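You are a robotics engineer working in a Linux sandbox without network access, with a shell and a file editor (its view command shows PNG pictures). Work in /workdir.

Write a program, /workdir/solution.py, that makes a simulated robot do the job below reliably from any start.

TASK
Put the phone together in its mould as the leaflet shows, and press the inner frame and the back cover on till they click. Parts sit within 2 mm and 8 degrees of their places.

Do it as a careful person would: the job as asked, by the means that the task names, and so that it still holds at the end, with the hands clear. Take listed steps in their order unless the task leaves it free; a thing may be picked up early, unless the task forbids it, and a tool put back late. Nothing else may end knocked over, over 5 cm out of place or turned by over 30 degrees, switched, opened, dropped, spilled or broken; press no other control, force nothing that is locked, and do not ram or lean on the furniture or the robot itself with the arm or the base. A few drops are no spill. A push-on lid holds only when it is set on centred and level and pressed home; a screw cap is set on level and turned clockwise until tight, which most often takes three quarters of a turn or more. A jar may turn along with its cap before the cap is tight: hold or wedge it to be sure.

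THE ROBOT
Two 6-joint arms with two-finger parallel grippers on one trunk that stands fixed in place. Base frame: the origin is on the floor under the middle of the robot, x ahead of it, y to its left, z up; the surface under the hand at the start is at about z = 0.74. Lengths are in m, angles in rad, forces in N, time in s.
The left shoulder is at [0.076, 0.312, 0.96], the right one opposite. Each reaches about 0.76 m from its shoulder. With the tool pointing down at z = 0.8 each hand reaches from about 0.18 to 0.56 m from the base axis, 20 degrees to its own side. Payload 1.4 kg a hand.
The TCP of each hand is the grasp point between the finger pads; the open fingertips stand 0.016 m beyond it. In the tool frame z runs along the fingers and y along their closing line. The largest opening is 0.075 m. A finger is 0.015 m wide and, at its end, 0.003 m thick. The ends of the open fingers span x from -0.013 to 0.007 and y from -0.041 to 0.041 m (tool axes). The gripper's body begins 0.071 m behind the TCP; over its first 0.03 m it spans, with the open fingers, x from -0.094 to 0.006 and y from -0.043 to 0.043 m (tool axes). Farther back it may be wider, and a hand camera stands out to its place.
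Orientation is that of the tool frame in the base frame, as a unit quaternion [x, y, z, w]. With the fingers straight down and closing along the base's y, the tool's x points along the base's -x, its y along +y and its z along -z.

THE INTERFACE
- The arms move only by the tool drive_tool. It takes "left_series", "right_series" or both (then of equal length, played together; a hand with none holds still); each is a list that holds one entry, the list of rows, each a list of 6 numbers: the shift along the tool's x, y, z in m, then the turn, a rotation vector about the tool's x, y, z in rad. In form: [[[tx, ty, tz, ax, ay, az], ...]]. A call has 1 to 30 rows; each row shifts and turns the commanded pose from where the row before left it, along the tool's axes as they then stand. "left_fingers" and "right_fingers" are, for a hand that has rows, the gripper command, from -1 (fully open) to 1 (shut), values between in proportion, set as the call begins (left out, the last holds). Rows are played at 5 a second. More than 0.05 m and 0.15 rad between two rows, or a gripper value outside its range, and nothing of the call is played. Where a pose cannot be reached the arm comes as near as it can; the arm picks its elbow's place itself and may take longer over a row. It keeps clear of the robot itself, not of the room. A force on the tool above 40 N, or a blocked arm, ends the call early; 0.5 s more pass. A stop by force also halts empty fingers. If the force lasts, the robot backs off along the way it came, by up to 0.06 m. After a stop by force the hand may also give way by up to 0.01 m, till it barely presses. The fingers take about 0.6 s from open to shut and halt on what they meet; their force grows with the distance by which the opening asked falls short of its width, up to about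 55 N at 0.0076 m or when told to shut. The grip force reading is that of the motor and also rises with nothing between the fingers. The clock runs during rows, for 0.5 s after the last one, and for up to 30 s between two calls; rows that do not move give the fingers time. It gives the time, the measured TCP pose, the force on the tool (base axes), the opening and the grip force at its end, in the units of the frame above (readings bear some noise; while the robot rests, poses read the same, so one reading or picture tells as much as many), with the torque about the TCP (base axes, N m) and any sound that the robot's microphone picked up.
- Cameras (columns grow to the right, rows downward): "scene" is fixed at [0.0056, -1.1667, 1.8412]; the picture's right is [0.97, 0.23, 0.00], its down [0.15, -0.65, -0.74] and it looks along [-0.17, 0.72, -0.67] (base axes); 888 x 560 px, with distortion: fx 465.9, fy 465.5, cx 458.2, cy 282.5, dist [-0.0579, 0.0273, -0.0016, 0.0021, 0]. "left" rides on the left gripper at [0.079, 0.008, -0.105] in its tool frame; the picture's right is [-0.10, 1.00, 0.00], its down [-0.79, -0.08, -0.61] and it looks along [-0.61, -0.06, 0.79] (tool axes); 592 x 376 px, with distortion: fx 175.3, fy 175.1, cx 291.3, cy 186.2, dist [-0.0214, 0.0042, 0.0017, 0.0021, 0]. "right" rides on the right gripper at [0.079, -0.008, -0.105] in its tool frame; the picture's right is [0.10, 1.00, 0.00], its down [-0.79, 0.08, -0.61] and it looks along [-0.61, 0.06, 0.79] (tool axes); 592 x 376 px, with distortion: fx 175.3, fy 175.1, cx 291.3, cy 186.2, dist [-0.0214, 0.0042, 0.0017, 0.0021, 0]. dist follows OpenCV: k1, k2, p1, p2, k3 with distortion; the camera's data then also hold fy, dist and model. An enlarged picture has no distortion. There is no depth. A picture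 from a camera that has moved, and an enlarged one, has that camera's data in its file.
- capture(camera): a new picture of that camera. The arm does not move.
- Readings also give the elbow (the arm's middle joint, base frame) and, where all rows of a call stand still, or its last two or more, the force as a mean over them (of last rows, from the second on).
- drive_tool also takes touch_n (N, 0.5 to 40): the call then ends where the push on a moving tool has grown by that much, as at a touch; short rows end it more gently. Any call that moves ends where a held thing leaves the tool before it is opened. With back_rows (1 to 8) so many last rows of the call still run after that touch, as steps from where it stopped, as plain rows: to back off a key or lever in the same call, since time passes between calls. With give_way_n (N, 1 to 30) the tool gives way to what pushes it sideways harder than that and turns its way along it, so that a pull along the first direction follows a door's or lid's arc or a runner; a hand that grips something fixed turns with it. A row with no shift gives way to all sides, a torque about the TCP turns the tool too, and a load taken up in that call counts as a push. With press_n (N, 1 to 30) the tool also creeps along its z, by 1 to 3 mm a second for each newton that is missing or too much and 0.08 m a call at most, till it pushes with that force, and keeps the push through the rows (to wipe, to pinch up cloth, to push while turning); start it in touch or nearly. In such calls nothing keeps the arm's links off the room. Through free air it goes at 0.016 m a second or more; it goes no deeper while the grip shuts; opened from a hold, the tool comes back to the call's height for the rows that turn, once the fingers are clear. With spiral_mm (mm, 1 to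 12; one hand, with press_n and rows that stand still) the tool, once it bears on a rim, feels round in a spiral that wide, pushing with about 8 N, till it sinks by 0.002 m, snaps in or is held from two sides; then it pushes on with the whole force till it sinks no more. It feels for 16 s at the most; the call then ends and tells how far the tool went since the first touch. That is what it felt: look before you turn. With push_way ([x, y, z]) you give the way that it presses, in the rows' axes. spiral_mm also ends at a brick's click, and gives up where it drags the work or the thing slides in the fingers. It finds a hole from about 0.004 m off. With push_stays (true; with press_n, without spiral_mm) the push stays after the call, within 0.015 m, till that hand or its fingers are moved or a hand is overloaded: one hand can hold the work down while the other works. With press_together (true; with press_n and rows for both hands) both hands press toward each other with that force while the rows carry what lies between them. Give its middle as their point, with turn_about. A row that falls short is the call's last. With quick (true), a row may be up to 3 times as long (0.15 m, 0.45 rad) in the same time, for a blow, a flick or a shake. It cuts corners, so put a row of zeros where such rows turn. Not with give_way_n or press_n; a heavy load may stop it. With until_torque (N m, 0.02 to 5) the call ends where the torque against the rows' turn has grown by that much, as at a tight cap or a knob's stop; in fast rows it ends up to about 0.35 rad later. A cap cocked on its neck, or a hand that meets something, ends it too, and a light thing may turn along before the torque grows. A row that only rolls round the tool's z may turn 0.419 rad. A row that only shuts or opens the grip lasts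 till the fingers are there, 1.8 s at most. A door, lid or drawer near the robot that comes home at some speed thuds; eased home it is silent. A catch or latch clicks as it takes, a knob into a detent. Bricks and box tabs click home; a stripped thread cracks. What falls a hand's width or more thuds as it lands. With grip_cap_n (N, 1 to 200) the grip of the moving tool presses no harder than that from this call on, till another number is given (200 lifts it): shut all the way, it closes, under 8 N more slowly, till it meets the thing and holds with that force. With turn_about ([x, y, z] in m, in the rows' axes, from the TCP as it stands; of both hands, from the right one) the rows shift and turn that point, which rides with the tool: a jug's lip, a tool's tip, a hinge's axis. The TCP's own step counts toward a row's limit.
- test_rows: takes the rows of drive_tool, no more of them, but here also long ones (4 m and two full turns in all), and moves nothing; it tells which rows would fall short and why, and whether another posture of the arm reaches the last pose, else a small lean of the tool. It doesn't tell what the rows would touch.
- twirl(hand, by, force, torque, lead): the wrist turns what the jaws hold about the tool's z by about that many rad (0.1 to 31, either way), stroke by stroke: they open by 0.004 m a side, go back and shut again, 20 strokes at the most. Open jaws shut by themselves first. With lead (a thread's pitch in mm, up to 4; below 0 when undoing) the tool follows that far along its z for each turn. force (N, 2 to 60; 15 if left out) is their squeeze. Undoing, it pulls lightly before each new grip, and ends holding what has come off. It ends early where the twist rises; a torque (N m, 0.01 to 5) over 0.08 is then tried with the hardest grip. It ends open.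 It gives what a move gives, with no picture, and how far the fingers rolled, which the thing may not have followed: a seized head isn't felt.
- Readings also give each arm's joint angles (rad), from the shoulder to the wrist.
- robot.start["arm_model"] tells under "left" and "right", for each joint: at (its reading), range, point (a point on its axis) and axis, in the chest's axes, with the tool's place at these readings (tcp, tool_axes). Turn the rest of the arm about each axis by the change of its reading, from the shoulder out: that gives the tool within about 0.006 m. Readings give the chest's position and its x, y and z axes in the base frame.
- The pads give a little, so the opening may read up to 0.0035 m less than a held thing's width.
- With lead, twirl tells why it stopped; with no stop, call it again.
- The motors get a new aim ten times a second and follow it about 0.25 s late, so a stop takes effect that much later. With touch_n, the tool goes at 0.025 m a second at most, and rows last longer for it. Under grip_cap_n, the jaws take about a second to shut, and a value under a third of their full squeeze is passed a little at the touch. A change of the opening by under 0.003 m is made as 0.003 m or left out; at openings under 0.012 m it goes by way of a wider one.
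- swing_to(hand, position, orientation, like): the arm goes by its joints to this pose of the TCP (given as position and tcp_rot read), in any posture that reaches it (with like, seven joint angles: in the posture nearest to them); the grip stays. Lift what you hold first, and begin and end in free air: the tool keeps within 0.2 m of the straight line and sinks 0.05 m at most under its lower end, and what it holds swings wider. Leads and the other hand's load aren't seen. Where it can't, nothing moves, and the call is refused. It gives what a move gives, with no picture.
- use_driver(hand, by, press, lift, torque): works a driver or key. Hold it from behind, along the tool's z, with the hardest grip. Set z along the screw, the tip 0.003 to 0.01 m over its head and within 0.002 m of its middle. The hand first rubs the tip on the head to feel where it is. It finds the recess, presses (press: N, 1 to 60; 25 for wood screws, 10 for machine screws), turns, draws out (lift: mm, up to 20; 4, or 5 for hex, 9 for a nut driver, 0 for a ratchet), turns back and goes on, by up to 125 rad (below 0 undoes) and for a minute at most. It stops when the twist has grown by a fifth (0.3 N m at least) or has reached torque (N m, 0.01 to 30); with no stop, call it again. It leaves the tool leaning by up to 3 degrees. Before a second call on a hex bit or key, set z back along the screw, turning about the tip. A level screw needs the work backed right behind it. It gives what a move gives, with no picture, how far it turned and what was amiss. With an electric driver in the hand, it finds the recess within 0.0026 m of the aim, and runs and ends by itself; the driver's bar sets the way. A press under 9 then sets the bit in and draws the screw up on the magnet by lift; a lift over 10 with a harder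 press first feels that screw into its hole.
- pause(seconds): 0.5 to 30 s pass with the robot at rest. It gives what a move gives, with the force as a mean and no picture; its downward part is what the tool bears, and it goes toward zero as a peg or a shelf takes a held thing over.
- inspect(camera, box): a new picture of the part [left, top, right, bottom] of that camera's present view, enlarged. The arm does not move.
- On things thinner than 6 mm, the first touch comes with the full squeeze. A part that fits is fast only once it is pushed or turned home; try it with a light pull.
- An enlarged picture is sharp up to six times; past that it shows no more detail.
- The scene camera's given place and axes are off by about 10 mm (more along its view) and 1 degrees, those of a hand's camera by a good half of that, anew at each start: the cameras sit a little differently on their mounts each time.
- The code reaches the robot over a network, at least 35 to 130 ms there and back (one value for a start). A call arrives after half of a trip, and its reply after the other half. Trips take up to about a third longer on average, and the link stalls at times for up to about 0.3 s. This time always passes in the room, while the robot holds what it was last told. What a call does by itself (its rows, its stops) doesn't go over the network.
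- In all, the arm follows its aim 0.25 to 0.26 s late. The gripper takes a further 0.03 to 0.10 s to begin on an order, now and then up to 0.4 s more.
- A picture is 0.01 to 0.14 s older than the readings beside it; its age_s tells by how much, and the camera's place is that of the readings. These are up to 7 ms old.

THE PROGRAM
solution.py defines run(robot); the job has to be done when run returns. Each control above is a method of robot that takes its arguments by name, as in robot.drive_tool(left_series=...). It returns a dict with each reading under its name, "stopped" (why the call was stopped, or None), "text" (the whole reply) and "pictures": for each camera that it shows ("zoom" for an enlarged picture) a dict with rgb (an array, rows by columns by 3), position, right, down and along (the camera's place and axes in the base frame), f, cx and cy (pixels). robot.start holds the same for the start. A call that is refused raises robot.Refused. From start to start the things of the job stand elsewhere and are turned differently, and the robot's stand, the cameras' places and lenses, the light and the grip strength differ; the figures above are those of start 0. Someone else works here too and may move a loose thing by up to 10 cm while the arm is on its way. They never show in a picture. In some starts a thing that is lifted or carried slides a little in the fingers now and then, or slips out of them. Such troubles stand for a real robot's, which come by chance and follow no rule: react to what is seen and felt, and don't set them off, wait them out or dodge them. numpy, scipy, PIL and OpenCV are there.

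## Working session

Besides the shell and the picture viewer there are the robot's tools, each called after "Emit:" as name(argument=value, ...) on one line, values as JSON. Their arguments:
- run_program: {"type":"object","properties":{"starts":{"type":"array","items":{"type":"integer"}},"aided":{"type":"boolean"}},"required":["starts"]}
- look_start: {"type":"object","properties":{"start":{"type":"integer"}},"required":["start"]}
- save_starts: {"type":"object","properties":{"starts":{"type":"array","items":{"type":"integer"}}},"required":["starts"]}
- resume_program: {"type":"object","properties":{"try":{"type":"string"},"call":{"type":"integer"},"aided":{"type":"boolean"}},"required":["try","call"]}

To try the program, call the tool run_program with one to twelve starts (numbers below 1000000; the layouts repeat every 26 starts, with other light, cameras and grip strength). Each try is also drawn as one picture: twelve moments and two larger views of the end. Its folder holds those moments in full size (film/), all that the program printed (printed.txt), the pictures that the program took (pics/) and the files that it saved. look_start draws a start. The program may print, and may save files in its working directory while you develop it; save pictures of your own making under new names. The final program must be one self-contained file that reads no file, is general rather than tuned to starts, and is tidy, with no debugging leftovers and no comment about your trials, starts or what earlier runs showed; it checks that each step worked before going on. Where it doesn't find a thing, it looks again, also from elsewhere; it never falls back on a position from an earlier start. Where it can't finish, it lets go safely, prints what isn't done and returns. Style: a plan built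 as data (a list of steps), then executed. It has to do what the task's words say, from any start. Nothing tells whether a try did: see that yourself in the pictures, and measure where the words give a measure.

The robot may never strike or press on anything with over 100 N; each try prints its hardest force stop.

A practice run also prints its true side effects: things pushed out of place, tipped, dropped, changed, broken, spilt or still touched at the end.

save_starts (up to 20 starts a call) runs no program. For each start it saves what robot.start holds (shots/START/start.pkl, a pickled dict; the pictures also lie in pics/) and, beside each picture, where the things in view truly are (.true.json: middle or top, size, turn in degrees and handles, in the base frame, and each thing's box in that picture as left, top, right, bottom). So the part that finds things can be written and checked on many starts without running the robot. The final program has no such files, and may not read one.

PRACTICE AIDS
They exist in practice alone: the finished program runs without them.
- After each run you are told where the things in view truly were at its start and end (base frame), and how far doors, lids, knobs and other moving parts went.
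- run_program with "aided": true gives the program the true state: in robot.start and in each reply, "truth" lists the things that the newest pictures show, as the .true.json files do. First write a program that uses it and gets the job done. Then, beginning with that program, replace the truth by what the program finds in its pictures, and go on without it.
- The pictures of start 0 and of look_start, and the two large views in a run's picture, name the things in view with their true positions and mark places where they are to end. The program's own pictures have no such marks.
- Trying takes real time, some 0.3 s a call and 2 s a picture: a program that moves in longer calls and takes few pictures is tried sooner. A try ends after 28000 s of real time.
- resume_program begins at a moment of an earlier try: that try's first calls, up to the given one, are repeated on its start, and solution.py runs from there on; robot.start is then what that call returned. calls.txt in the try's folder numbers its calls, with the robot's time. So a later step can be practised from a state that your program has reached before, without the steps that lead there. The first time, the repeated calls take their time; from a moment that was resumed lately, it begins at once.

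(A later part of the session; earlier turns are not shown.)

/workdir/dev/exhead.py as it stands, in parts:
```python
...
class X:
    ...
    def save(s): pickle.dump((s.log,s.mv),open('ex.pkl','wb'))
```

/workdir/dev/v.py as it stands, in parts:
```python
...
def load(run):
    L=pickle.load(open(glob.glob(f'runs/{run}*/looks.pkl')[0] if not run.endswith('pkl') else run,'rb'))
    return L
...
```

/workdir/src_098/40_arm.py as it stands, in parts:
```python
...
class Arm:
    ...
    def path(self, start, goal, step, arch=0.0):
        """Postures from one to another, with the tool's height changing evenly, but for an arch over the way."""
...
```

```bash
cd /workdir && ls runs/098_start407/pics | grep png | sed -n 80,200p | tr '\n' ' '; cat src/50_bench.py | sed -n 1,420p
```

```text
177_zoom.png 178_zoom.png 185_zoom.png 186_zoom.png 190_zoom.png 191_zoom.png 194_zoom.png 195_zoom.png 198_zoom.png 199_zoom.png 203_zoom.png 204_zoom.png 208_zoom.png 209_zoom.png 212_zoom.png 213_zoom.png 216_zoom.png 217_zoom.png 222_zoom.png 223_zoom.png 231_zoom.png 232_zoom.png 236_zoom.png 237_zoom.png 239_zoom.png 240_zoom.png 245_zoom.png 246_zoom.png 250_zoom.png 251_zoom.png 253_zoom.png 254_zoom.png 257_zoom.png 258_zoom.png 262_zoom.png 263_zoom.png 267_zoom.png 268_zoom.png 270_zoom.png 271_zoom.png 283_zoom.png 284_zoom.png 288_zoom.png 289_zoom.png 293_zoom.png 294_zoom.png 296_zoom.png 297_zoom.png 301_zoom.png 305_zoom.png 307_zoom.png 316_zoom.png 317_zoom.png 319_zoom.png 320_zoom.png 323_zoom.png 327_zoom.png 329_zoom.png 338_zoom.png 339_zoom.png 341_zoom.png 342_zoom.png 344_zoom.png 345_zoom.png 346_zoom.png 347_zoom.png 348_zoom.png 350_zoom.png 351_zoom.png 354_zoom.png 355_zoom.png 357_zoom.png 358_zoom.png 360_zoom.png 361_zoom.png 364_zoom.png 368_zoom.png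 370_zoom.png 379_zoom.png 380_zoom.png 382_zoom.png 383_zoom.png 386_zoom.png 390_zoom.png 396_zoom.png 404_zoom.png 405_zoom.png 407_zoom.png 408_zoom.png 410_zoom.png 411_zoom.png 412_zoom.png 413_zoom.png 414_zoom.png 417_zoom.png 418_zoom.png 419_zoom.png 420_zoom.png 422_zoom.png 423_zoom.png 424_zoom.png 425_zoom.png 426_zoom.png 429_zoom.png 430_zoom.png 431_zoom.png 432_zoom.png 433_zoom.png 436_zoom.png 437_zoom.png 438_zoom.png 439_zoom.png 440_zoom.png 443_zoom.png 444_zoom.png 446_zoom.png 447_zoom.png 449_zoom.png 450_zoom.png 454_zoom.png 455_zoom.png 

# ---------------------------------------------------------------- the bench as the cameras see it

TRANSIT = 21.0    # the height at which the fingertips pass over everything on the mat


def raised(T, height):
    return pose((0, 0, height)) @ T


def levelled(T, z):
    return flat(*T[:2, 3], z, yaw_of(T))


def lies_flat(part, T):
    return np.abs(T[2, :2]) @ part.size[:2] < 1.5


class Bench:
    """Keeps track of the arms, the mould and the parts."""
    SPOTS = [[(0, 0), (-140, 0), (140, 0)], [(-190, -90), (0, -90), (190, -90)], [(190, 90), (0, 90), (-190, 90)]]

    def __init__(self, robot):
        self.robot, self.belief = robot, Belief()
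        self.poses = self.belief.poses
        self.belief.put("mat", np.eye(4), np.zeros(6))
        self.mats = self.find_mats()
        self.arms = [Arm(robot, side, self.mats[0]) for side in ("right", "left")]
        self.active, self.mould_known, self.stocked = None, False, False
        self.loose, self.fitted, self.stands, self.setbacks = set(), set(), {}, 0
        # The part in the active hand, where and how it was taken, its pose in the tool's frame, and how it then looked.
        self.held = self.taken_at = self.grip = self.in_hand = self.held_view = None

    @property
    def mould(self):
        return self.poses["mould"]

    @property
    def mould_edges(self):
        return MOULD + chassis_edges(self.fitted)

    def seat(self, part):
        return self.mould @ part.seat

    def over_mould(self, point, margin=0.0):
        return self.mould_known and (np.abs(carry(inv(self.mould), point)[:2]) < (75 + margin, 34 + margin)).all()

    def known_parts(self):
        return {part: self.seat(part) if part in self.fitted else self.poses[part]
                for part in PARTS if part in self.fitted | self.loose}

    def part_solids(self, without=None):
        return [part.solid @ inv(T) for part, T in self.known_parts().items() if part is not without]

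    def obstacles(self, without=None):
        stands = [block(0, 0, *np.multiply(part.size[:2], 0.75), MAT - PEDESTAL, 0) @ inv(T)
                  for part, T in self.stands.items()]
        return GROUND + stands + placed(WALLS + GUIDES, self.mould) + self.part_solids(without)

    # -- taking bearings

    def find_mats(self):
        """Rough work frames from the first pictures, the likeliest first."""
        found = []
        for name, data in self.robot.start["pictures"].items():
            eye = from_axes([data["right"], data["down"], data["along"]], 1000 * np.array(data["position"]))
            solids = [] if name == "scene" else placed(hand_solids(WIDEST), inv(camera_mount(name)))
            found.append(Sight([Picture(data)], inv(eye), solids).locate(
                MAT_EDGE, MAT_PAINT, np.array([450.0, 0]), 420, 740 - TABLE, np.arange(-np.pi, 0, 3 * DEG), 0.08)[0])
        return [f.T for f in sorted(found, key=lambda f: -f.share)]

    def acquire(self, arm):
        """Finds the mat with this arm's camera, and how that camera sits."""
        for point, frame in itertools.product(((0, 0), (70, -40), (-70, -40), (0, 60)), self.mats):
            arm.errors = Errors(arm.chain, frame)
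            arm.go(self.viewpoint(arm, point, 150))
            arm.calibrated = arm.calibrated or arm.calibrate()
            self.clear_view()
            eye = inv(arm.tool @ arm.mount)
            sight = Sight([arm.picture(carry(eye, area(-330, 330, -220, 220, MAT)))], eye, self.blinds())
            rough = sight.locate(MAT_EDGE, MAT_PAINT, np.zeros(2), 150, 0, np.arange(-20, 21) * DEG, 0.12)[0].T
            starts = [rough @ pose((x, y, 0)) for x in range(-70, 71, 35) for y in (-35, 0, 35)] + [np.eye(4)]
            found = max((sight.fit(MAT_EDGE, T, [30, 30, 10, 0.04, 0.04, 0.1], narrowing(25, 0.8), grain=0.5)
                         for T in starts), key=lambda f: f.count)
            if arm.calibrated and found.share > 0.85 and found.count > 150:
                self.mats.insert(0, levelled(frame @ found.T, frame[2, 3]))
                for other in self.arms:
                    other.errors = other.errors if other.sighted else Errors(other.chain, self.mats[0])
                arm.sighted = True
                self.belief.reset(arm, Errors.DOUBT)
                self.belief.expect(arm, "mat")
                self.belief.learn(arm, "mat", arm.mount @ eye @ found.T, found.doubt)
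                return
        raise Trouble("the mat was not found")

    def lose_track(self):
        """Gives up the places of the things on the mat or, if none are left to give up, that of the mat."""
        if not self.loose and not self.mould_known:
            for arm in self.arms:
                arm.sighted = False
        self.loose, self.mould_known, self.stocked = set(), False, False

    def clear_view(self):
        if not self.held:
            self.active.fingers(WIDEST)

    def blinds(self):
        """What hides things from the active camera, in its frame."""
        arm = self.active
        return arm.solids + (placed([hull(self.held.box(0.8))], inv(arm.mount) @ self.in_hand) if self.held else [])

    def shown(self, thing, model, camera=None):
        """What the active camera, where it is or at another pose, would see of a thing's edges."""
        arm, T = self.active, self.poses[thing]
        camera = arm.tool @ arm.mount if camera is None else camera
        eye = camera[:3, 3]
        points = carry(T, model.seen_from(carry(inv(T), eye)))
        guides = placed(GUIDES, self.mould) if self.mould_known else []
        seen = carry(inv(camera), points)
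        return model[arm.in_view(seen) & ~hidden(seen, np.zeros(3), self.blinds())
                     & ~hidden(points, eye, guides, -0.3) & ~hidden(points, eye, self.part_solids(thing), 0.7)]

    def observe(self, sight, thing, model, reach, grain=0.1, share=0.6, shift=0.0):
        """Corrects the belief and the sight by a thing, if it shows where it is due or a shift from there."""
        if len(model.cues) < 12:
            return False
        arm, T = self.active, self.poses[thing]
        doubt = self.belief.expect(arm, thing)
        if shift:
            found = sight.seek(model, T, doubt, reach, grain, shift)
        else:
            found = sight.fit(model, T, doubt, narrowing(reach), grain=grain)
        if found.share < share or found.count < 12:
            return False
        self.belief.learn(arm, thing, arm.mount @ sight.T @ found.T, found.doubt)
        sight.T = inv(arm.tool @ arm.mount)
        return True

    def sight(self, points, details):
        """Pictures of some points together, and of further sets of points enlarged."""
        arm = self.active
        if len(points) < 25:
            raise Trouble("the camera has nothing to take its bearings from")
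        eye = inv(arm.tool @ arm.mount)
        return Sight([arm.picture(carry(eye, p), 6) for p in (points, *details)], eye, self.blinds())

    def orient(self, sight, thing, models, reach, grain, shift):
        """Observes a landmark by one of its models, with more and more doubt in the arm's readings."""
        for more, share in ((0, 0.62), (2, 0.55), (6, 0.45)):
            self.belief.blur(self.active, np.r_[more * Errors.BACKLASH, np.zeros(len(Errors.DOUBT) - 6)])
            if any(self.observe(sight, thing, model, reach, grain, share, shift) for model in models):
                return True
        return False

    def bearings_by_mould(self, details):
        model = self.shown("mould", self.mould_edges)
        sight = self.sight(carry(self.mould, model.corners[:, 0]), details)
        if not self.orient(sight, "mould", [model], 1, 0.1, 2):
            self.mould_known = False
            raise Trouble("the mould is not where it was")
        return sight

    def reconcile(self, sight, thing, model, grain):
        """Observes the mat or the mould as if one had shifted on the other. The doubt stays only if that fits."""
        kept = self.belief.P.copy()
        self.belief.blur(*((self.active, Errors.SHIFTED) if thing == "mat" else (thing, (2, 2, 0, 0, 0, 0.015))))
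        if not self.observe(sight, thing, model, 1.2, grain, 0.78, 1):
            self.belief.P = kept

    def bearings_by_mat(self, details, target):
        """Fits the mat and what lies on it as one, then each thing alone. Parts seen at a low slant are left out."""
        eye = (self.active.tool @ self.active.mount)[:3, 3]
        near = [part for part in PARTS if part in self.loose and unit(eye - self.poses[part][:3, 3])[2] > 0.6]
        marks = [("mat", MAT_EDGE, 0.5)] + [("mould", MOULD, 0.25)] * self.mould_known
        marks += [(part, part.edges.thinned(20 + int(sum(part.size) / 2)), 0.35) for part in near]
        models = [self.shown(thing, model).moved(self.poses[thing]) for thing, model, _ in marks]
        sight = self.sight(join(models).corners[:, 0], details)
        fixed = models[:1 + self.mould_known]
        choices = [join(models), join(fixed)], fixed[::-1]
        if not any(self.orient(sight, "mat", choice, 2, 0.6, 1) for choice in choices):
            self.lose_track()
            raise Trouble("the things on the mat are not where they were")
        for thing, model, grain in marks:
            if thing in self.loose:
                self.belief.blur(thing, (0.1, 0.1, 0, 0, 0, 0.002))
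            model = self.shown(thing, model)
            missed = thing is not target and not self.observe(sight, thing, model, 1.2, grain, 0.65)
            if missed and thing not in self.loose:
                self.reconcile(sight, thing, model, grain)
        self.observe(sight, "mat", self.shown("mat", RULER), 1.2, 0.25, 0.65)
        return sight

    def look(self, *details, target=None, reach=3.0):
        """Takes the active hand's bearings, and those of a part that lies within reach of its pose."""
        arm = self.active
        self.belief.blur(arm, arm.errors.drift(arm.q))
        if target:
            details = [carry(self.poses[target], target.box(reach + 2))]
        middle = details[0].mean(0) if details else arm.tip
        by_mould = self.over_mould(middle, 17) and arm.tip[2] < 80
        if self.mould_known:
            self.belief.blur("mould", (0.06, 0.06, 0, 0, 0, 0.0005))
        sight = self.bearings_by_mould(details) if by_mould else self.bearings_by_mat(details, target)
        if target:
            model = self.shown(target, target.marks if self.over_mould(middle) else target.edges)
            if not self.observe(sight, target, model, 1, 0.15, 0.75, reach / 3):
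                self.belief.blur(target, (2, 2, 0, 0, 0, 0.06 if target.symmetry else 0))
                if not self.observe(sight, target, model, 1, 0.15, 0.55, reach / 3):
                    self.loose.discard(target)
                    self.fitted.discard(target)
                    raise Trouble(f"the {target.name} is not where it was")
        sight.solids = arm.solids
        return sight

    def suppose(self, part, T, shift, height, tilt, turn):
        """Starts afresh on a part's pose, with these doubts."""
        self.belief.put(part, T, [shift, shift, height, tilt, tilt, turn if part.symmetry else 0])

    # -- getting about

    @property
    def transit(self):
        return TRANSIT + 5 * bool(self.held)

    def at_transit(self, tool):
        return raised(tool, self.transit - carry(tool, (0, 0, TIP))[2])

    def use(self, arm):
        if arm is not self.active:
            self.park()
            self.active = arm
        if not arm.sighted:
            self.acquire(arm)
        return arm

    def park(self):
        arm, self.active = self.active, None
        if arm:
            if arm.sighted:
                self.rise(arm, 70)
            rest = arm.chain.solve(pose((250, np.sign(arm.chain.points[0, 1]) * 440, 970)) @ DOWN)
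            arm.follow(arm.path(arm.q, rest, 40))

    def rise(self, arm, height):
        """Straight up, till the fingertips are at least at this height."""
        if arm.tip[2] < height - 3:
            first = [raised(arm.tool, k) for k in (1.5, 4, 8) if arm.tip[2] + k < min(height - 2, 18)]
            arm.go(*map(arm.within_reach, first + [raised(arm.tool, height - arm.tip[2])]), step=15)

    def travel(self, goal):
        """Up, across and down to a tool pose."""
        arm = self.active
        tip = carry(goal, (0, 0, TIP))
        if np.linalg.norm(tip[:2] - arm.tip[:2]) > 6 or np.linalg.norm(twist(inv(goal) @ arm.tool)[3:]) > 0.1:
            self.rise(arm, self.transit)
            arm.go(arm.within_reach(raised(goal, max(self.transit - tip[2], 0))), arch=0.2)
            if tip[2] >= self.transit - 3:
                return
        arm.go(goal, step=7)

    def viewpoint(self, arm, point, height):
        """A tool pose, fingertips at this height, from which the camera sees a point steeply past the fingers."""
        axis = carry(inv(arm.errors.frame()), arm.chain.points[0])[:2]
        out = np.array(point[:2]) - axis
        for tilt in np.arange(0, 40, 2) * DEG:
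            lean = pose((0, 0, height), (0, -tilt, 0)) @ pose((0, 0, TIP)) @ DOWN
            x, _, z = (lean @ arm.mount)[:3, 3]
            distance = max(np.linalg.norm(out) - x - z * np.tan(22 * DEG + tilt), 200)
            T = flat(*(axis + unit(out) * distance), 0, np.arctan2(out[1], out[0])) @ lean
            if distance < 400 or arm.strain(T) < 5:
                break
        return arm.within_reach(T)

    def nearest_arm(self, point):
        spot = carry(self.mats[0], (*point[:2], 0))
        return min(self.arms,
                   key=lambda arm: np.linalg.norm((spot - arm.chain.points[0])[:2]) - 40 * (arm is self.active))

    # -- finding things

    def survey(self, x, y):
        """A sight of the bench round a point, with that point. It also finds the mould, if that is wanted and there."""
        arm = self.use(self.active if self.held else self.nearest_arm((x, y)))
        self.travel(self.viewpoint(arm, (x, y), 150))
        self.clear_view()
        sight = self.look(*[area(x, x + 115 * a, y, y + 125 * b, PEDESTAL, 2) for a, b in CORNERS])
        if not self.mould_known:
            self.spot_mould(sight, np.array([x, y], float))
        return sight, np.array([x, y], float)

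    def spot_mould(self, sight, middle):
        fits, doubt = [], [10, 10, 1, 0.005, 0.005, 0.1]
        rough = sight.locate(PLATE, PLATE_PAINT, middle, 170, 0, np.arange(-np.pi / 2, np.pi / 2, 2 * DEG), 0.3)[0].T
        for T in (rough, rough @ flat(0, 0, 0, np.pi)):
            T = sight.fit(MOULD, T, doubt, narrowing(5, 0.8)).T
            fits.append(sight.fit(self.mould_edges, T, doubt, (0.7, 0.5, 0.4)))
        if "mould" in self.poses:
            best = max(fits, key=lambda f: np.cos(yaw_of(f.T) - yaw_of(self.mould)))
        else:
            best = max(fits, key=lambda f: f.count)
        if best.count > 150:
            self.belief.put("mould", levelled(best.T, 0), [3, 3, 0, 0, 0, 0.02])
            self.mould_known = self.observe(sight, "mould", self.shown("mould", MOULD), 2, 0.2, shift=1)

    def find_mould(self):
        for spot in ((0, 0), (-90, -30), (90, -30), (0, 70), (0, -90)):
            if not self.mould_known:
                self.survey(*spot)
        if not self.mould_known:
            raise Trouble("the mould was not found")

    def candidates(self, part, surveys, turn, height):
        """Where the part may lie, the likeliest first, if its turn and height are so far off those on its stand."""
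        model, found = part.edges, []
        scale = np.clip(30 / model.radius, 0.5, 1.8)
        step, turn = 1.5 / scale / model.radius, min(turn, np.pi / part.symmetry) if part.symmetry else 0
        yaws = yaw_of(self.mould) + np.arange(-turn, turn + step / 2, step)
        paint = part.paint + [(BLUE, ring(part.size[0] + 7, part.size[1] + 7, 0))]
        for (sight, middle), corner in itertools.product(surveys, CORNERS):
            quarter = middle + 60 * np.array(corner)
            found += [(sight, f) for f in sight.locate(model, paint, quarter, 62, PEDESTAL, yaws, scale)]
        others = [T[:2, 3] for other, T in self.known_parts().items() if other is not part]
        found = [(sight, f) for sight, f in found if all(np.linalg.norm(f.T[:2, 3] - other) > 5 for other in others)]
        fits = []
        for sight, rough in sorted(found, key=lambda pair: -pair[1].share)[:8]:
            ray = rough.T[:3, :3].T @ unit(sight.eye - rough.T[:3, 3])
            along = np.r_[ray * height / ray[2], 0, 0, 0]
            doubt = covariance([1.2, 1.2, 0.1, 0.005, 0.005, 0.05 if part.symmetry else 1e-4]) + np.outer(along, along)
            fine = sight.seek(model, rough.T, doubt, 1)
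            if all(np.linalg.norm(fine.T[:2, 3] - f.T[:2, 3]) > 3 for f in fits):
                fits.append(Fit(fine.T, (rough.share + fine.share) / 2))
        return sorted(fits, key=lambda f: -f.share)

    def take_stock(self):
        """Finds the mould, and the parts that lie on their stands."""
        surveys = [self.survey(*spot) for spot in self.SPOTS[0]]
        self.find_mould()
        for part in sorted(set(PARTS) - self.fitted, key=lambda part: -np.prod(part.size)):
            for found in self.candidates(part, surveys, 12 * DEG, 0.3)[:1]:
                T = levelled(found.T, PEDESTAL)
                if found.share > 0.6 and np.linalg.norm((self.stands.setdefault(part, T) - T)[:2, 3]) < 5:
                    self.suppose(part, T, 1, 0, 0, 0.03)
                    self.loose.add(part)
        self.stocked = True

    def find(self, part):
        """Looks for a part that may lie anyhow: first round where it was last, then all over the mat."""
        last, barren = [[self.poses[part][:2, 3]]] if part in self.poses else [], []
        for spots in last + self.SPOTS:
            surveys = [self.survey(*spot) for spot in spots]
            self.find_mould()
            for found in self.candidates(part, surveys, np.pi, 6)[:2]:
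                if found.share > 0.45 and all(np.linalg.norm(found.T[:2, 3] - spot) > 4 for spot in barren):
                    barren.append(found.T[:2, 3])
                    if self.confirm(part, found.T):
                        return
        raise Trouble(f"the {part.name} was not found lying face up")

    def confirm(self, part, T):
        """Whether a close look bears out that the part lies near T; if so, it is taken to lie where it was seen."""
        self.suppose(part, T, 2.5, 5, 0.08, 0.05)
        try:
            sight = self.examine(part, 4)
        except Trouble:
            return False
        T, solids, (w, h) = self.poses[part], self.obstacles(part), np.array(part.size[:2]) / 2
        sunk = lift_over(carry(T, [(0, 0, part.size[2])]), solids, 0, 0) > 0
        afloat = T[2, 3] > PEDESTAL + 2 and lift_over(carry(T, area(-w, w, -h, h, 0, 9)), solids, 1, 2.5) <= 0
        if sunk or afloat or sight.paint_met(part.paint, T) < 0.33:
            return False
        level = min((TABLE, MAT, PEDESTAL, 0), key=lambda z: abs(z - T[2, 3]))
        if abs(level - T[2, 3]) < 1.4 and lies_flat(part, T):
            self.suppose(part, levelled(T, level), 1, 0, 0, 0.02)
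        self.loose.add(part)
        return True

    def examine(self, part, reach):
        """Measures a part from two sides, and returns the second sight."""
        middle = self.poses[part][:3, 3]
        if not self.active or np.linalg.norm(self.active.tip[:2] - middle[:2]) > max(part.size) / 2 + 8:
            self.travel(self.viewpoint(self.use(self.nearest_arm(middle)), middle, TRANSIT + 10))
        arm = self.active
        self.rise(arm, TRANSIT)
        arm.fingers(WIDEST)
        first = unit(self.look(target=part, reach=reach).eye - middle)

        def worth(T):
            camera = T @ arm.mount
            count = len(self.shown(part, part.marks.thinned(30), camera).cues)
            bearings = len(self.shown("mould", MOULD, camera).cues) if self.over_mould(middle) else 1
            ray = unit(camera[:3, 3] - middle)
            return (count * bearings + 1) * ray[2] * min(np.linalg.norm(ray - first), 0.45) / max(arm.strain(T), 5) ** 3
        ways = [(70 * np.cos(a), 70 * np.sin(a), 0) for a in np.arange(0, 360, 15) * DEG]
        self.travel(max((pose(way) @ arm.tool for way in ways), key=worth))
        return self.look(target=part, reach=reach / 2)
```

```bash
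cd /workdir && cat src/20_models.py
```

```text
# ---------------------------------------------------------------- the phone

TABLE, MAT, PEDESTAL, FLOOR, RIB_TOP, RIM_TOP, GUIDE_TOP = -13.0, -10.0, -3.2, 2.0, 3.8, 4.5, 10.0
PLAY = 0.3
BLUE, METAL, BLACK = (15, 75, 170), (150, 158, 172), (36, 38, 44)
CORNERS = list(itertools.product((-1, 1), repeat=2))


@dataclass(eq=False)
class Part:
    """A part's frame has its origin in the middle of its underside."""
    name: str
    size: tuple
    place: tuple
    paint: list
    marks: Edges           # the edges that show against any ground
    outline: Edges = None  # those that its pocket hides
    symmetry: int = 1      # how many of its turns look alike; 0 for all
    ribs: str = ""         # the sides on which its pocket's rib stands free
    holds: list = None     # what it can be taken by, the best first: x, y, length, width, the fingertips' height, top
    bulk: tuple = None     # where it has its full height: x, y, length, width
    top: tuple = None      # a point on which it can be pushed
    proud: float = 0.0     # how far it stands above its place till it is pressed on
    hover: float = 2.2     # how far above its place it is let go, if the fingers have room
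    spare: float = 7.0     # how much wider the fingers then open; they overshoot, and must not come back on it
    shy: tuple = (0, 0)    # the side of its place on which it is least likely to catch on something

    def __post_init__(self):
        self.holds = self.holds or [(0, 0, *self.size[:2], 0.45, self.size[2])]
        self.top = self.top or (0, 0, self.size[2])
        self.edges, self.small = self.marks + self.outline if self.outline else self.marks, max(self.size) < 20
        self.seat, self.solid = flat(*self.place), block(*(self.bulk or (0, 0, *self.size[:2])), 0, self.size[2])

    def box(self, margin=0.0):
        w, h = np.array(self.size[:2]) / 2 + margin
        return np.r_[area(-w, w, -h, h, 0, 2), area(-w, w, -h, h, self.size[2], 2)]


def logic_board():
    shields = [patch(-2.9, 13, *span, [(0, 3.5)], ANY) for span in ((4.6, 16.4), (-17.4, 1.4))]
    plugs = [patch(-13.5, -11.75, *span, [(0, 2.55)], WARM, 0.5, sides="NSE") for span in ((7.5, 14.65), (-4.55, 2.65))]
    return Part("logic board", (30, 39, 3.5), (45, -11, FLOOR),
                [((45, 95, 65), area(-13, -5, -18, 18, 1)), (METAL, area(-1, 11, -15, 14, 3))],
                join(shields + plugs), rect(0, 0, 30, 39, [(0, 0.5), (0, 1.3)], GREEN, 2),
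                ribs="NE", holds=[(0, 0, 30, 39, -0.8, 1.3)], bulk=(5, -0.5, 16, 34), top=(3, -4, 3.5))


def charging_board():
    marks = (patch(-11.9, -0.75, 5.05, 10.95, [(0, 1.4), (0, 3.9)], DARK, step=0.7, sides="NSE")
             + patch(-12, -5.2, -11.9, -4.35, [(0, 1.4), (0, 3.9)], ANY, 1.5, 0.7, "NSE"))
    return Part("charging board", (24, 28, 4), (-59, 16.5, FLOOR),
                [((190, 140, 50), area(1, 10, -12, 12, 1)), (BLACK, area(-10, -2, 6.5, 9.5, 4, 2))],
                marks, rect(0, 0, 24, 28, [(0, 0.5), (0, 1.2)], WARM, 2, 1),
                ribs="S", holds=[(0, 0, 24, 28, -0.7, 1.3)], bulk=(-6.5, -0.6, 11, 23), top=(3, 0, 1.3))


def camera(name, width, height, can, lens, x, y, ribs):
    marks = (disc(0, 0, lens, [(0, can + 0.2), (0, height)], DARK, 32)
             + rect(0, 0, width - 0.2, width - 0.2, [(0, can)], ANY, step=width / 14))
    return Part(name, (width, width, height), (x, y, FLOOR),
                [(BLACK, ring(0.58 * lens, 0.58 * lens, height, 3)), (METAL, ring(0.78 * width, 0.78 * width, can, 2))],
                marks, symmetry=4, ribs=ribs, holds=[(0, 0, width, width, can / 2 - 1.5, can)])


def sounder(name, size, height, plate, x, y):
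    return Part(name, (*size, height), (x, y, FLOOR),
                [(BLACK, ring(*np.add(size, plate) / 2, height)), (METAL, ring(*np.multiply(plate, 0.6), height, 3))],
                rect(0, 0, *plate, [(0, height)], BRIGHT, 1.3, sum(plate) / 35),
                rect(0, 0, *size, [(0, 0.4), (0, height - 0.4)], DARK, 1.2, sum(size) / 30), symmetry=2, ribs="N")


def motor():
    return Part("motor", (10, 10, 4), (-59, -4.7, FLOOR), [((145, 35, 35), area(-2, 2, -2, 2, 4))],
                disc(0, 0, 7.6, [(0, 4)], RED, 32) + disc(0, 0, 10.05, [(0, 3.55)], ANY, 32), symmetry=0, ribs="EW")


def battery():
    marks = patch(-5.37, 25, -22.5, -13.44, [(0, 3.95)], BRIGHT) + rect(33, 9, 4, 36, [(0, 4)], WARM, 0, 1, "W")
    outline = (rect(-2, 0, 66, 55.6, [(0, 0.3), (0, 3.7)], DARK, 2, 2, "NSW")
               + rect(33, 0, 4, 56, [(0, 0), (0, 4)], WARM, 2, 2, "E"))
    return Part("battery", (70, 56, 4), (-8, 0, FLOOR),
                [(BLACK, area(-31, 27, -9, 24, 4)), ((190, 165, 50), area(33, 33, 0, 25, 4))],
                marks, outline, spare=2.5)


def inner_frame():
    contacts = [rect(x, y, 3.25, 2.3, [(0, 4.5)], WARM, 0.5, 1) for x in (-67.85, -49.9, 67.55) for y in (-5.8, -25.8)]
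    outline = (rect(0, 0, 149.1, 67.5, [(0, 1.4), (0, 3.95), (-0.7, 4.3)], DARK, 9, 3)
               + rect(-7.5, 0, 73.4, 64.9, [(0, 4), (0, 4.1)], WARM, 7, 3, "EW", True))
    return Part("inner frame", (150, 68, 4.5), (0, 0, 3.5),
                [((42, 48, 90), np.r_[area(-71, -48, 0, 28, 4.5), area(31, 70, 5, 9, 4.5)]),
                 ((105, 112, 150), area(38, 55, -21, -2, 4.5))],
                join(contacts) + patch(34.65, 58.7, -24.85, 1.17, [(0, 4.5)], BRIGHT), outline,
                holds=[(0, 0, 150, 68, 0.8, 4.5), (51.9, 0, 45.4, 20, 0.35, 4.5)],
                top=(35, 5, 4.5), proud=1.3, hover=9.3, shy=(-0.7, -0.7))


def back_cover():
    marks = (patch(34.67, 72.4, 9.68, 30.4, [(0, 1.5), (0, 3.4)], ANY, 4.5)
             + disc(45, 21, 9, [(0, 3.6)], BRIGHT) + disc(63.5, 21, 12.15, [(0, 3.6)], BRIGHT)
             + rect(0, 0, 150, 68, [(0, 0), (0, 1.5)], WARM, 9, 2.5))
    return Part("back cover", (150, 68, 1.5), (0, 0, 7.5),
                [((200, 105, 60), area(-68, 68, -28, 4, 1.5, 5)), (BLACK, area(53, 55, 12, 29, 3.4, 3))], marks,
                holds=[(0, 0, 150, 68, -1.5, 1.5), (53.5, 17.5, 36, 5, 1.55, 3.5)], proud=1.3, hover=5.3)


LOUDSPEAKER = sounder("loudspeaker", (24, 19), 4.4, (15.05, 13.5), -59, -21.5)
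INNER_PARTS = [
    logic_board(), charging_board(),
    camera("large camera", 15, 5.4, 3.85, 11.95, 63.5, 21, "SW"),
    camera("small camera", 11, 5.05, 3.6, 8.3, 45, 21, "NSEW"),
    sounder("earpiece", (8.5, 15), 4, (5.35, 10.55), 67.5, -21),
    camera("selfie camera", 8, 4.1, 2.9, 5.45, 67.5, -3.5, "NS"),
    motor(), LOUDSPEAKER, battery(),
]
FRAME, COVER = LIDS = [inner_frame(), back_cover()]
PARTS = INNER_PARTS + LIDS
GUIDES = [solid for a, b in CORNERS for solid in (block(69 * a, 37.3 * b, 24.6, 6, 0, GUIDE_TOP),
                                                  block(78.3 * a, 28.8 * b, 6, 23, 0, GUIDE_TOP))]
WALLS = ([block(0, 0, 184, 102, MAT, 0), block(0, 0, 150, 68, 0, RIB_TOP)]
         + [block(0, 33 * side, 150, 2, 0, RIM_TOP) for side in (-1, 1)]
         + [block(74 * side, 0, 2, 68, 0, RIM_TOP) for side in (-1, 1)])
GROUND = [block(0, 0, 480, 270, TABLE, MAT), block(0, 0, 4000, 4000, TABLE - 20, TABLE)]


def guide_edges():
    wall, found = [(0, 0), (0, GUIDE_TOP)], []
    for a, b in CORNERS:
        found += [line((58 * a, 40.3 * b), (79 * a, 40.3 * b), (0, b), wall, DARK, 2),
                  line((81.3 * a, 18.5 * b), (81.3 * a, 38 * b), (a, 0), wall, DARK, 2),
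                  line((56.7 * a, 37.3 * b), (56.7 * a, 39.5 * b), (-a, 0), wall, DARK, 1),
                  line((78.3 * a, 17.4 * b), (80.5 * a, 17.4 * b), (0, -b), wall, DARK, 1)]
    return join(found)


def chassis_edges(filled):
    """The edges that the chassis shows with these parts in it."""
    found = [rect(-8, 16 * side, 60, 9, [(0, FLOOR + 0.05)], BRIGHT, step=2) for side in (-1, 1)]
    found.append(rect(0, 0, 150, 68, [(0, 0), (0, RIM_TOP - 0.8), (-0.7, RIM_TOP - 0.1)], DARK, trim=20, step=2.5))
    for part in INNER_PARTS:
        box = (*part.place[:2], part.size[0] + 2 * PLAY, part.size[1] + 2 * PLAY)
        step = 1.2 + part.size[0] / 40
        if part not in filled:
            found.append(rect(*box, [(0, FLOOR), (0, FLOOR + 1.3), (-0.6, RIB_TOP)], DARK, 1.2, step, hole=True))
        if part.ribs:
            found.append(rect(*box, [(1, FLOOR), (1, RIB_TOP)], DARK, 0.5, step, part.ribs))
    return join(found)


PLATE = rect(0, 0, 184, 102, [(-0.87, -0.2), (-0.1, -0.97)], WARM, trim=8, step=2.5)
MOULD = PLATE + guide_edges()
PLATE_PAINT = [(METAL, ring(172, 92, 0)), (BLUE, ring(205, 122, MAT))]
MAT_EDGE = rect(0, 0, 479.8, 269.7, [(0, -11.9), (0, -10.7)], COOL, trim=10, step=3)
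RULER = edges(np.c_[np.linspace(-220, 220, 89), np.full(89, -126)], np.tile((1, 0), (89, 1)), [(0, MAT - 0.1)], STROKE)
MAT_PAINT = [(BLUE, ring(440, 230, MAT, 7)), (BLUE, ring(360, 160, MAT))]


# ---------------------------------------------------------------- the hand, in the tool's frame

TIP, WIDEST = 16.0, 75.0
FACE, FRONT, BACK = 5.05, 7.0, -8.0    # the x of a finger's front as it is seen, and of its pad's two edges
DOWN = pose(turn=(0, np.pi, 0))
# Cross-sections of a finger: z, the x of its back, its thickness.
FINGER = np.array([(TIP, -6.52, 2.69), (-11.7, -29.7, 7.53), (-30, -45, 14.95), (-71, -80, 32)])


def finger_corners(opening, side, section):
    z, back, thickness = FINGER[section]
    pad = opening / 2 + 0.13
    return np.array([(x, side * y, z) for x in (FACE, back) for y in (pad, pad + thickness)])


def finger_edges(opening):
    found = []
    for side in (-1, 1):
        tip, knee, root = (finger_corners(opening, side, k) for k in range(3))
        outward = np.array([0.0, side, 0])
        found += [ridge(tip[1], knee[1], outward, 20), ridge(knee[1], root[1], outward, 20),
                  ridge(tip[0], tip[1], np.array([0.5, 0, 1]), 6),
                  ridge(tip[0], tip[2], -outward, 10), ridge(tip[2], knee[2], -outward, 20)]
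    return join(found)


def finger_points(closed, opened):
    """Points of the space that the fingers' ends sweep between two openings."""
    points = []
    for z in TIP - np.array([0, 1.5, 3, 5, 8, 12, 20]):
        back, thickness = (np.interp(-z, -FINGER[:, 0], FINGER[:, k]) for k in (1, 2))
        points.append(area(min(back, BACK), FRONT, closed / 2, opened / 2 + thickness, z, 5))
    return np.concatenate(points + [p * (1, -1, 1) for p in points])


def hand_solids(opening):
    fingers = [hull(np.r_[finger_corners(opening, side, k), finger_corners(opening, side, k + 1)])
               for side in (-1, 1) for k in range(3)]
    return fingers + [block(-44, 0, 100, 90, -200, -71)]


def camera_mount(side):
    s = 1 if side == "right" else -1
    return from_axes([[0.0967 * s, 0.9953, 0], [-0.7871, 0.0768 * s, -0.6121], [-0.6092, 0.0588 * s, 0.7908]],
                     (79, -7.4 * s, -104.75))
```

```bash
cd /workdir && python3 - <<'E'
from PIL import Image, ImageDraw
import glob,os
fs=sorted(glob.glob('runs/098_start407/pics/*_zoom.png'),key=lambda f:int(os.path.basename(f).split('_')[0]))
sel=[f for f in fs if 288<=int(os.path.basename(f).split('_')[0])<=412]
sel=[f for f in sel if int(os.path.basename(f).split('_')[0]) in (294,297,301,305,307,317,320,323,329,339,342,348,361,364,370,380,383,390,396,405,408,411,412,289)]
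W,H=390,260
im=Image.new('RGB',(W*4,H*6))
for i,f in enumerate(sel):
    p=Image.open(f).convert('RGB'); p.thumbnail((W,H)); d=ImageDraw.Draw(p); d.text((3,3),os.path.basename(f),fill=(255,255,0))
    im.paste(p,(W*(i%4),H*(i//4)))
im.save('/tmp/m407.png')
E
```

```text
(no output)
```

View /tmp/m407.png

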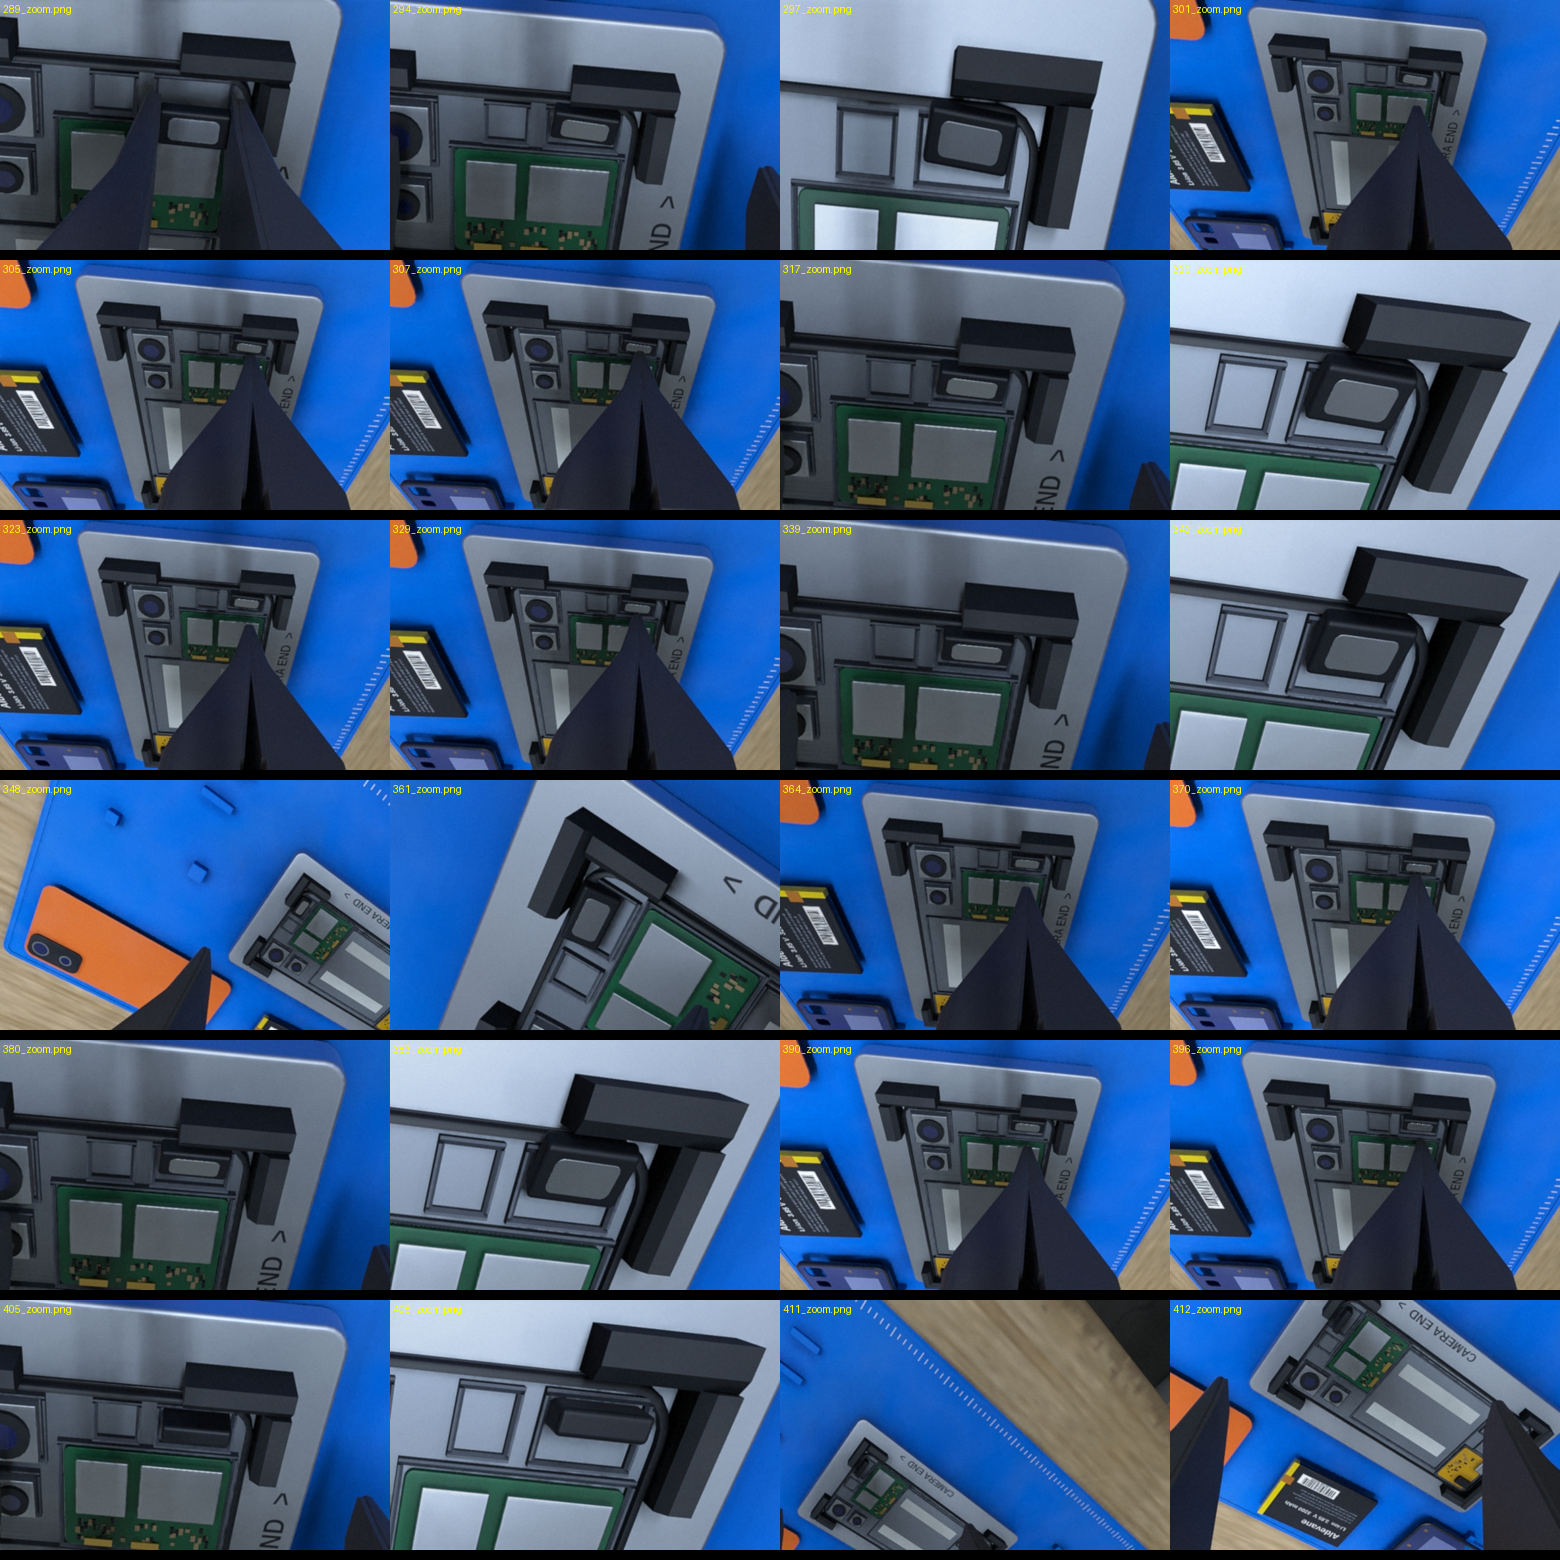

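```bash
cd /workdir && python3 - <<'E'
from PIL import Image, ImageDraw
import glob,os
fs=sorted(glob.glob('runs/098_start407/pics/*_zoom.png'),key=lambda f:int(os.path.basename(f).split('_')[0]))
sel=[f for f in fs if int(os.path.basename(f).split('_')[0]) in (240,246,251,254,258,263,268,271,284,289,294,297)]
W,H=520,380
im=Image.new('RGB',(W*3,H*4))
for i,f in enumerate(sel):
    p=Image.open(f).convert('RGB'); p.thumbnail((W,H)); d=ImageDraw.Draw(p); d.text((3,3),os.path.basename(f),fill=(255,255,0))
    im.paste(p,(W*(i%3),H*(i//3)))
im.save('/tmp/m407b.png')
E
cat runs/098_start407/pics/289_zoom.json | head -c 900; echo; sed -n 190,232p runs/098_start407/calls.txt | tr '\n' ';'
```

```text
{"position": [0.4374, -0.16, 0.8859], "right": [-0.9915, -0.1265, 0.0302], "down": [-0.083, 0.794, 0.6023], "along": [-0.1002, 0.5947, -0.7977], "f": 1043.8, "cx": 277.4, "cy": 296.1, "age_s": 0.026}
190 283.1 s drive_tool;191 283.9 s swing_to;192 286.7 s drive_tool;193 286.8 s inspect;194 286.8 s inspect;195 290.1 s drive_tool;196 292.9 s drive_tool;197 295.7 s drive_tool;198 298.4 s drive_tool;199 301.2 s drive_tool;200 304.0 s drive_tool;201 304.2 s inspect;202 304.3 s inspect;203 305.6 s drive_tool;204 308.0 s drive_tool;205 309.6 s drive_tool;206 309.7 s inspect;207 309.8 s inspect;208 312.4 s drive_tool;209 312.4 s inspect;210 312.5 s inspect;211 320.5 s drive_tool;212 321.4 s drive_tool;213 322.4 s drive_tool;214 322.5 s inspect;215 322.6 s inspect;216 325.0 s drive_tool;217 325.8 s swing_to;218 328.6 s drive_tool;219 328.6 s inspect;220 328.7 s inspect;221 332.0 s drive_tool;222 332.0 s inspect;223 332.1 s inspect;224 333.5 s drive_tool;225 334.6 s drive_tool;226 334.7 s inspect;227 334.8 s inspect;228 337.9 s drive_tool;229 340.6 s drive_tool;230 340.7 s inspect;231 340.8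 s inspect;232 343.0 s drive_tool;
```

View /tmp/m407b.png

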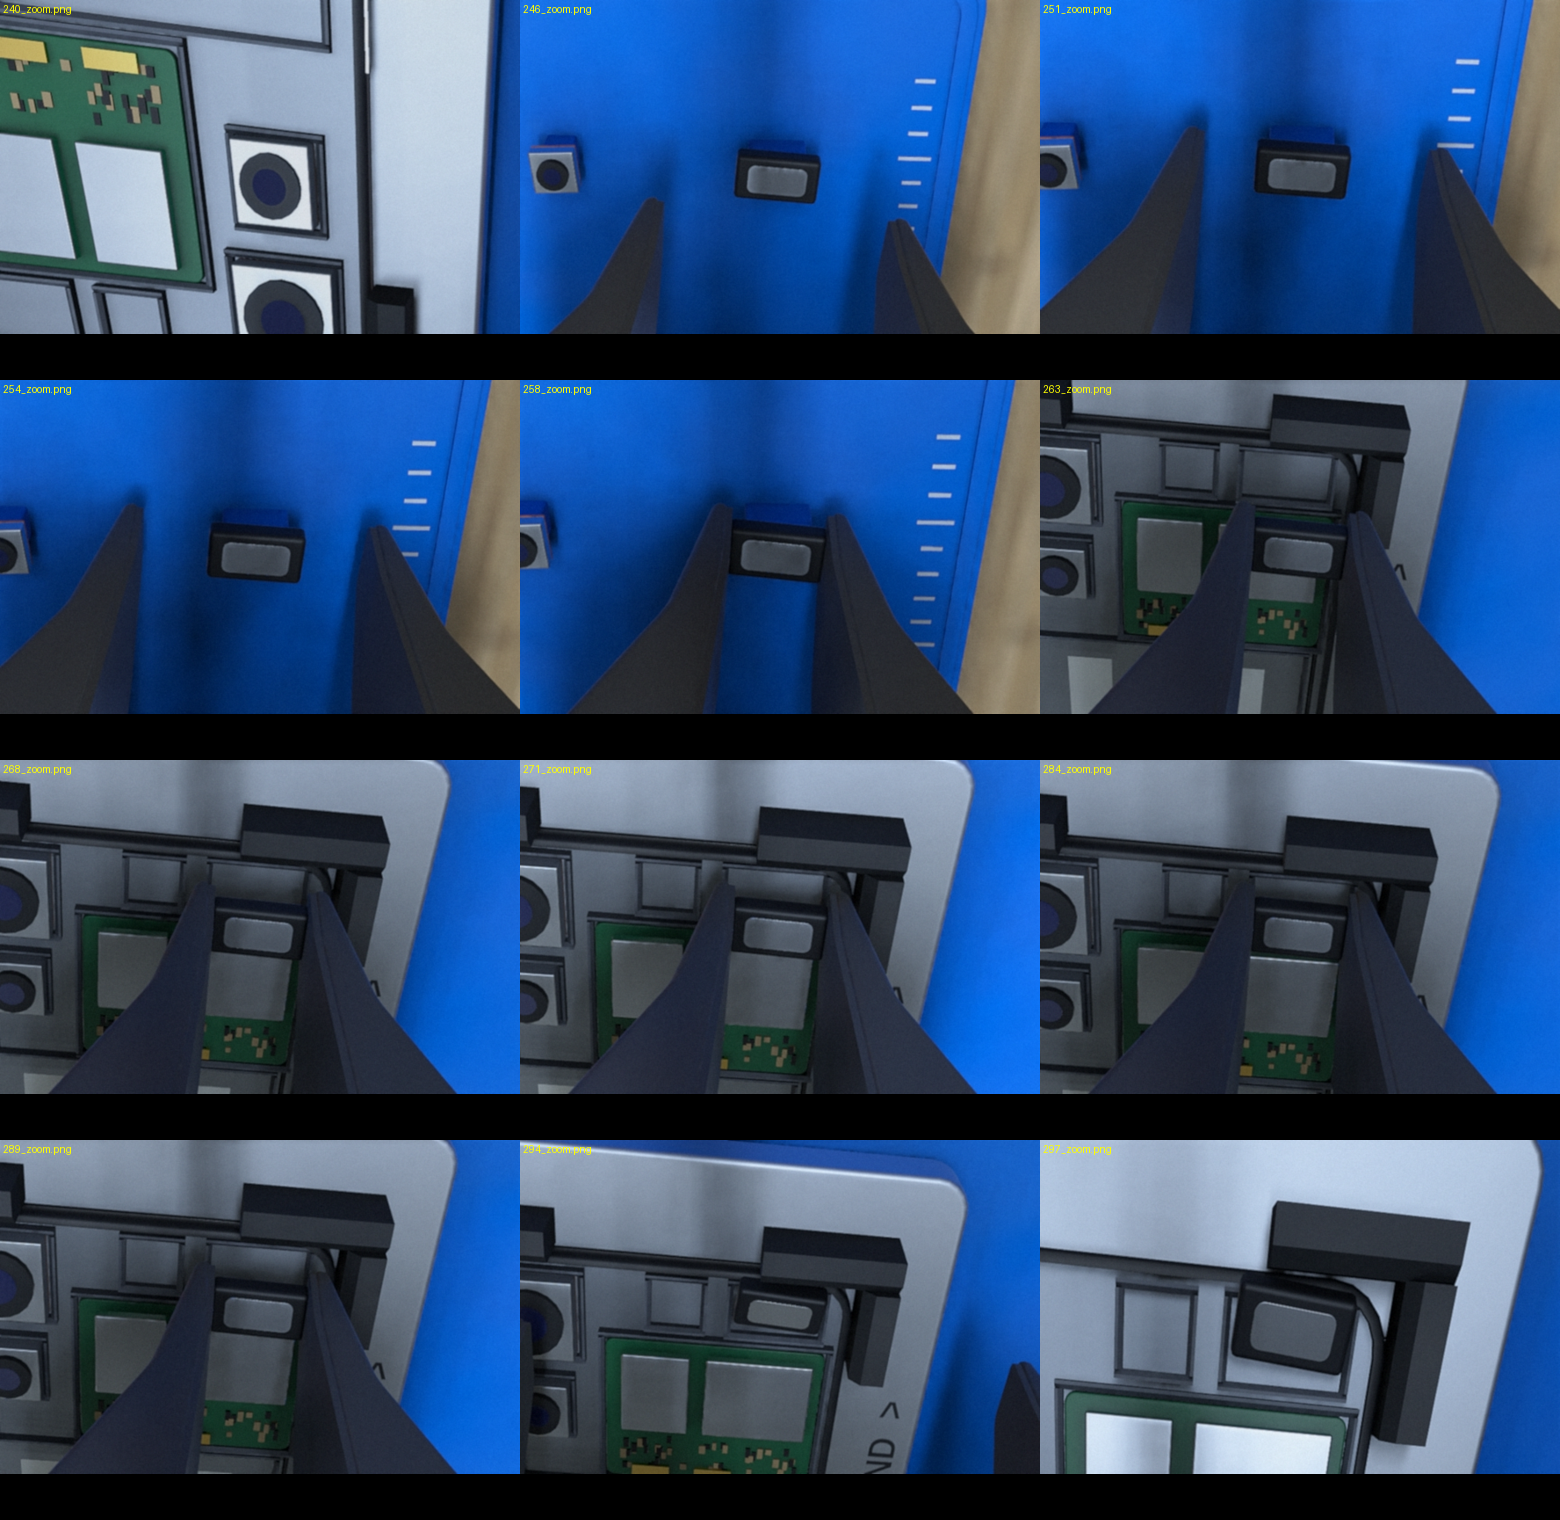

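```bash
cd /workdir && python3 - <<'E'
from PIL import Image, ImageDraw
import glob,os,json
import numpy as np
rows=[]
for s in (391,393,395,397,399,401,403,405,409,411,413):
    fs=sorted(glob.glob(f'runs/098_start{s}/pics/*_zoom.png'),key=lambda f:int(os.path.basename(f).split('_')[0]))
    info=[(int(os.path.basename(f).split('_')[0]),json.load(open(f[:-4]+'.json')),f) for f in fs]
    c=[(n,round(d['position'][2],3),f) for n,d,f in info if 0.909<d['position'][2]<0.95 and n>0.6*info[-1][0]]
    print(s,[(n,z) for n,z,_ in c])
E
grep -n "print(\|open(\|pickle\|truth" solution.py; cmp solution.py solution_098.py && echo same
```

```text
391 [(539, 0.925), (540, 0.925), (542, 0.914), (543, 0.914), (545, 0.915), (546, 0.915), (565, 0.916), (566, 0.916), (568, 0.914), (569, 0.914)]
393 [(527, 0.917), (528, 0.917), (530, 0.919), (531, 0.919)]
395 [(474, 0.921), (475, 0.921), (480, 0.924), (481, 0.924)]
397 [(467, 0.92), (468, 0.92), (470, 0.916), (471, 0.916)]
399 []
401 [(565, 0.916), (566, 0.916)]
403 [(579, 0.924), (580, 0.924), (586, 0.909), (587, 0.909), (604, 0.91), (605, 0.91), (607, 0.911), (608, 0.912)]
405 [(569, 0.91), (570, 0.91)]
409 [(576, 0.921), (577, 0.921)]
411 [(540, 0.911), (541, 0.911), (543, 0.924), (544, 0.924), (546, 0.913), (547, 0.913), (549, 0.914), (550, 0.914), (552, 0.912), (553, 0.912), (555, 0.912), (556, 0.912)]
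413 [(466, 0.918), (467, 0.918), (469, 0.918), (470, 0.918)]
1772:        print("Trouble:", trouble)
1804:    print("Not done: " + "; ".join(step.text for step in left) if left else "The phone is put together.")
same
```

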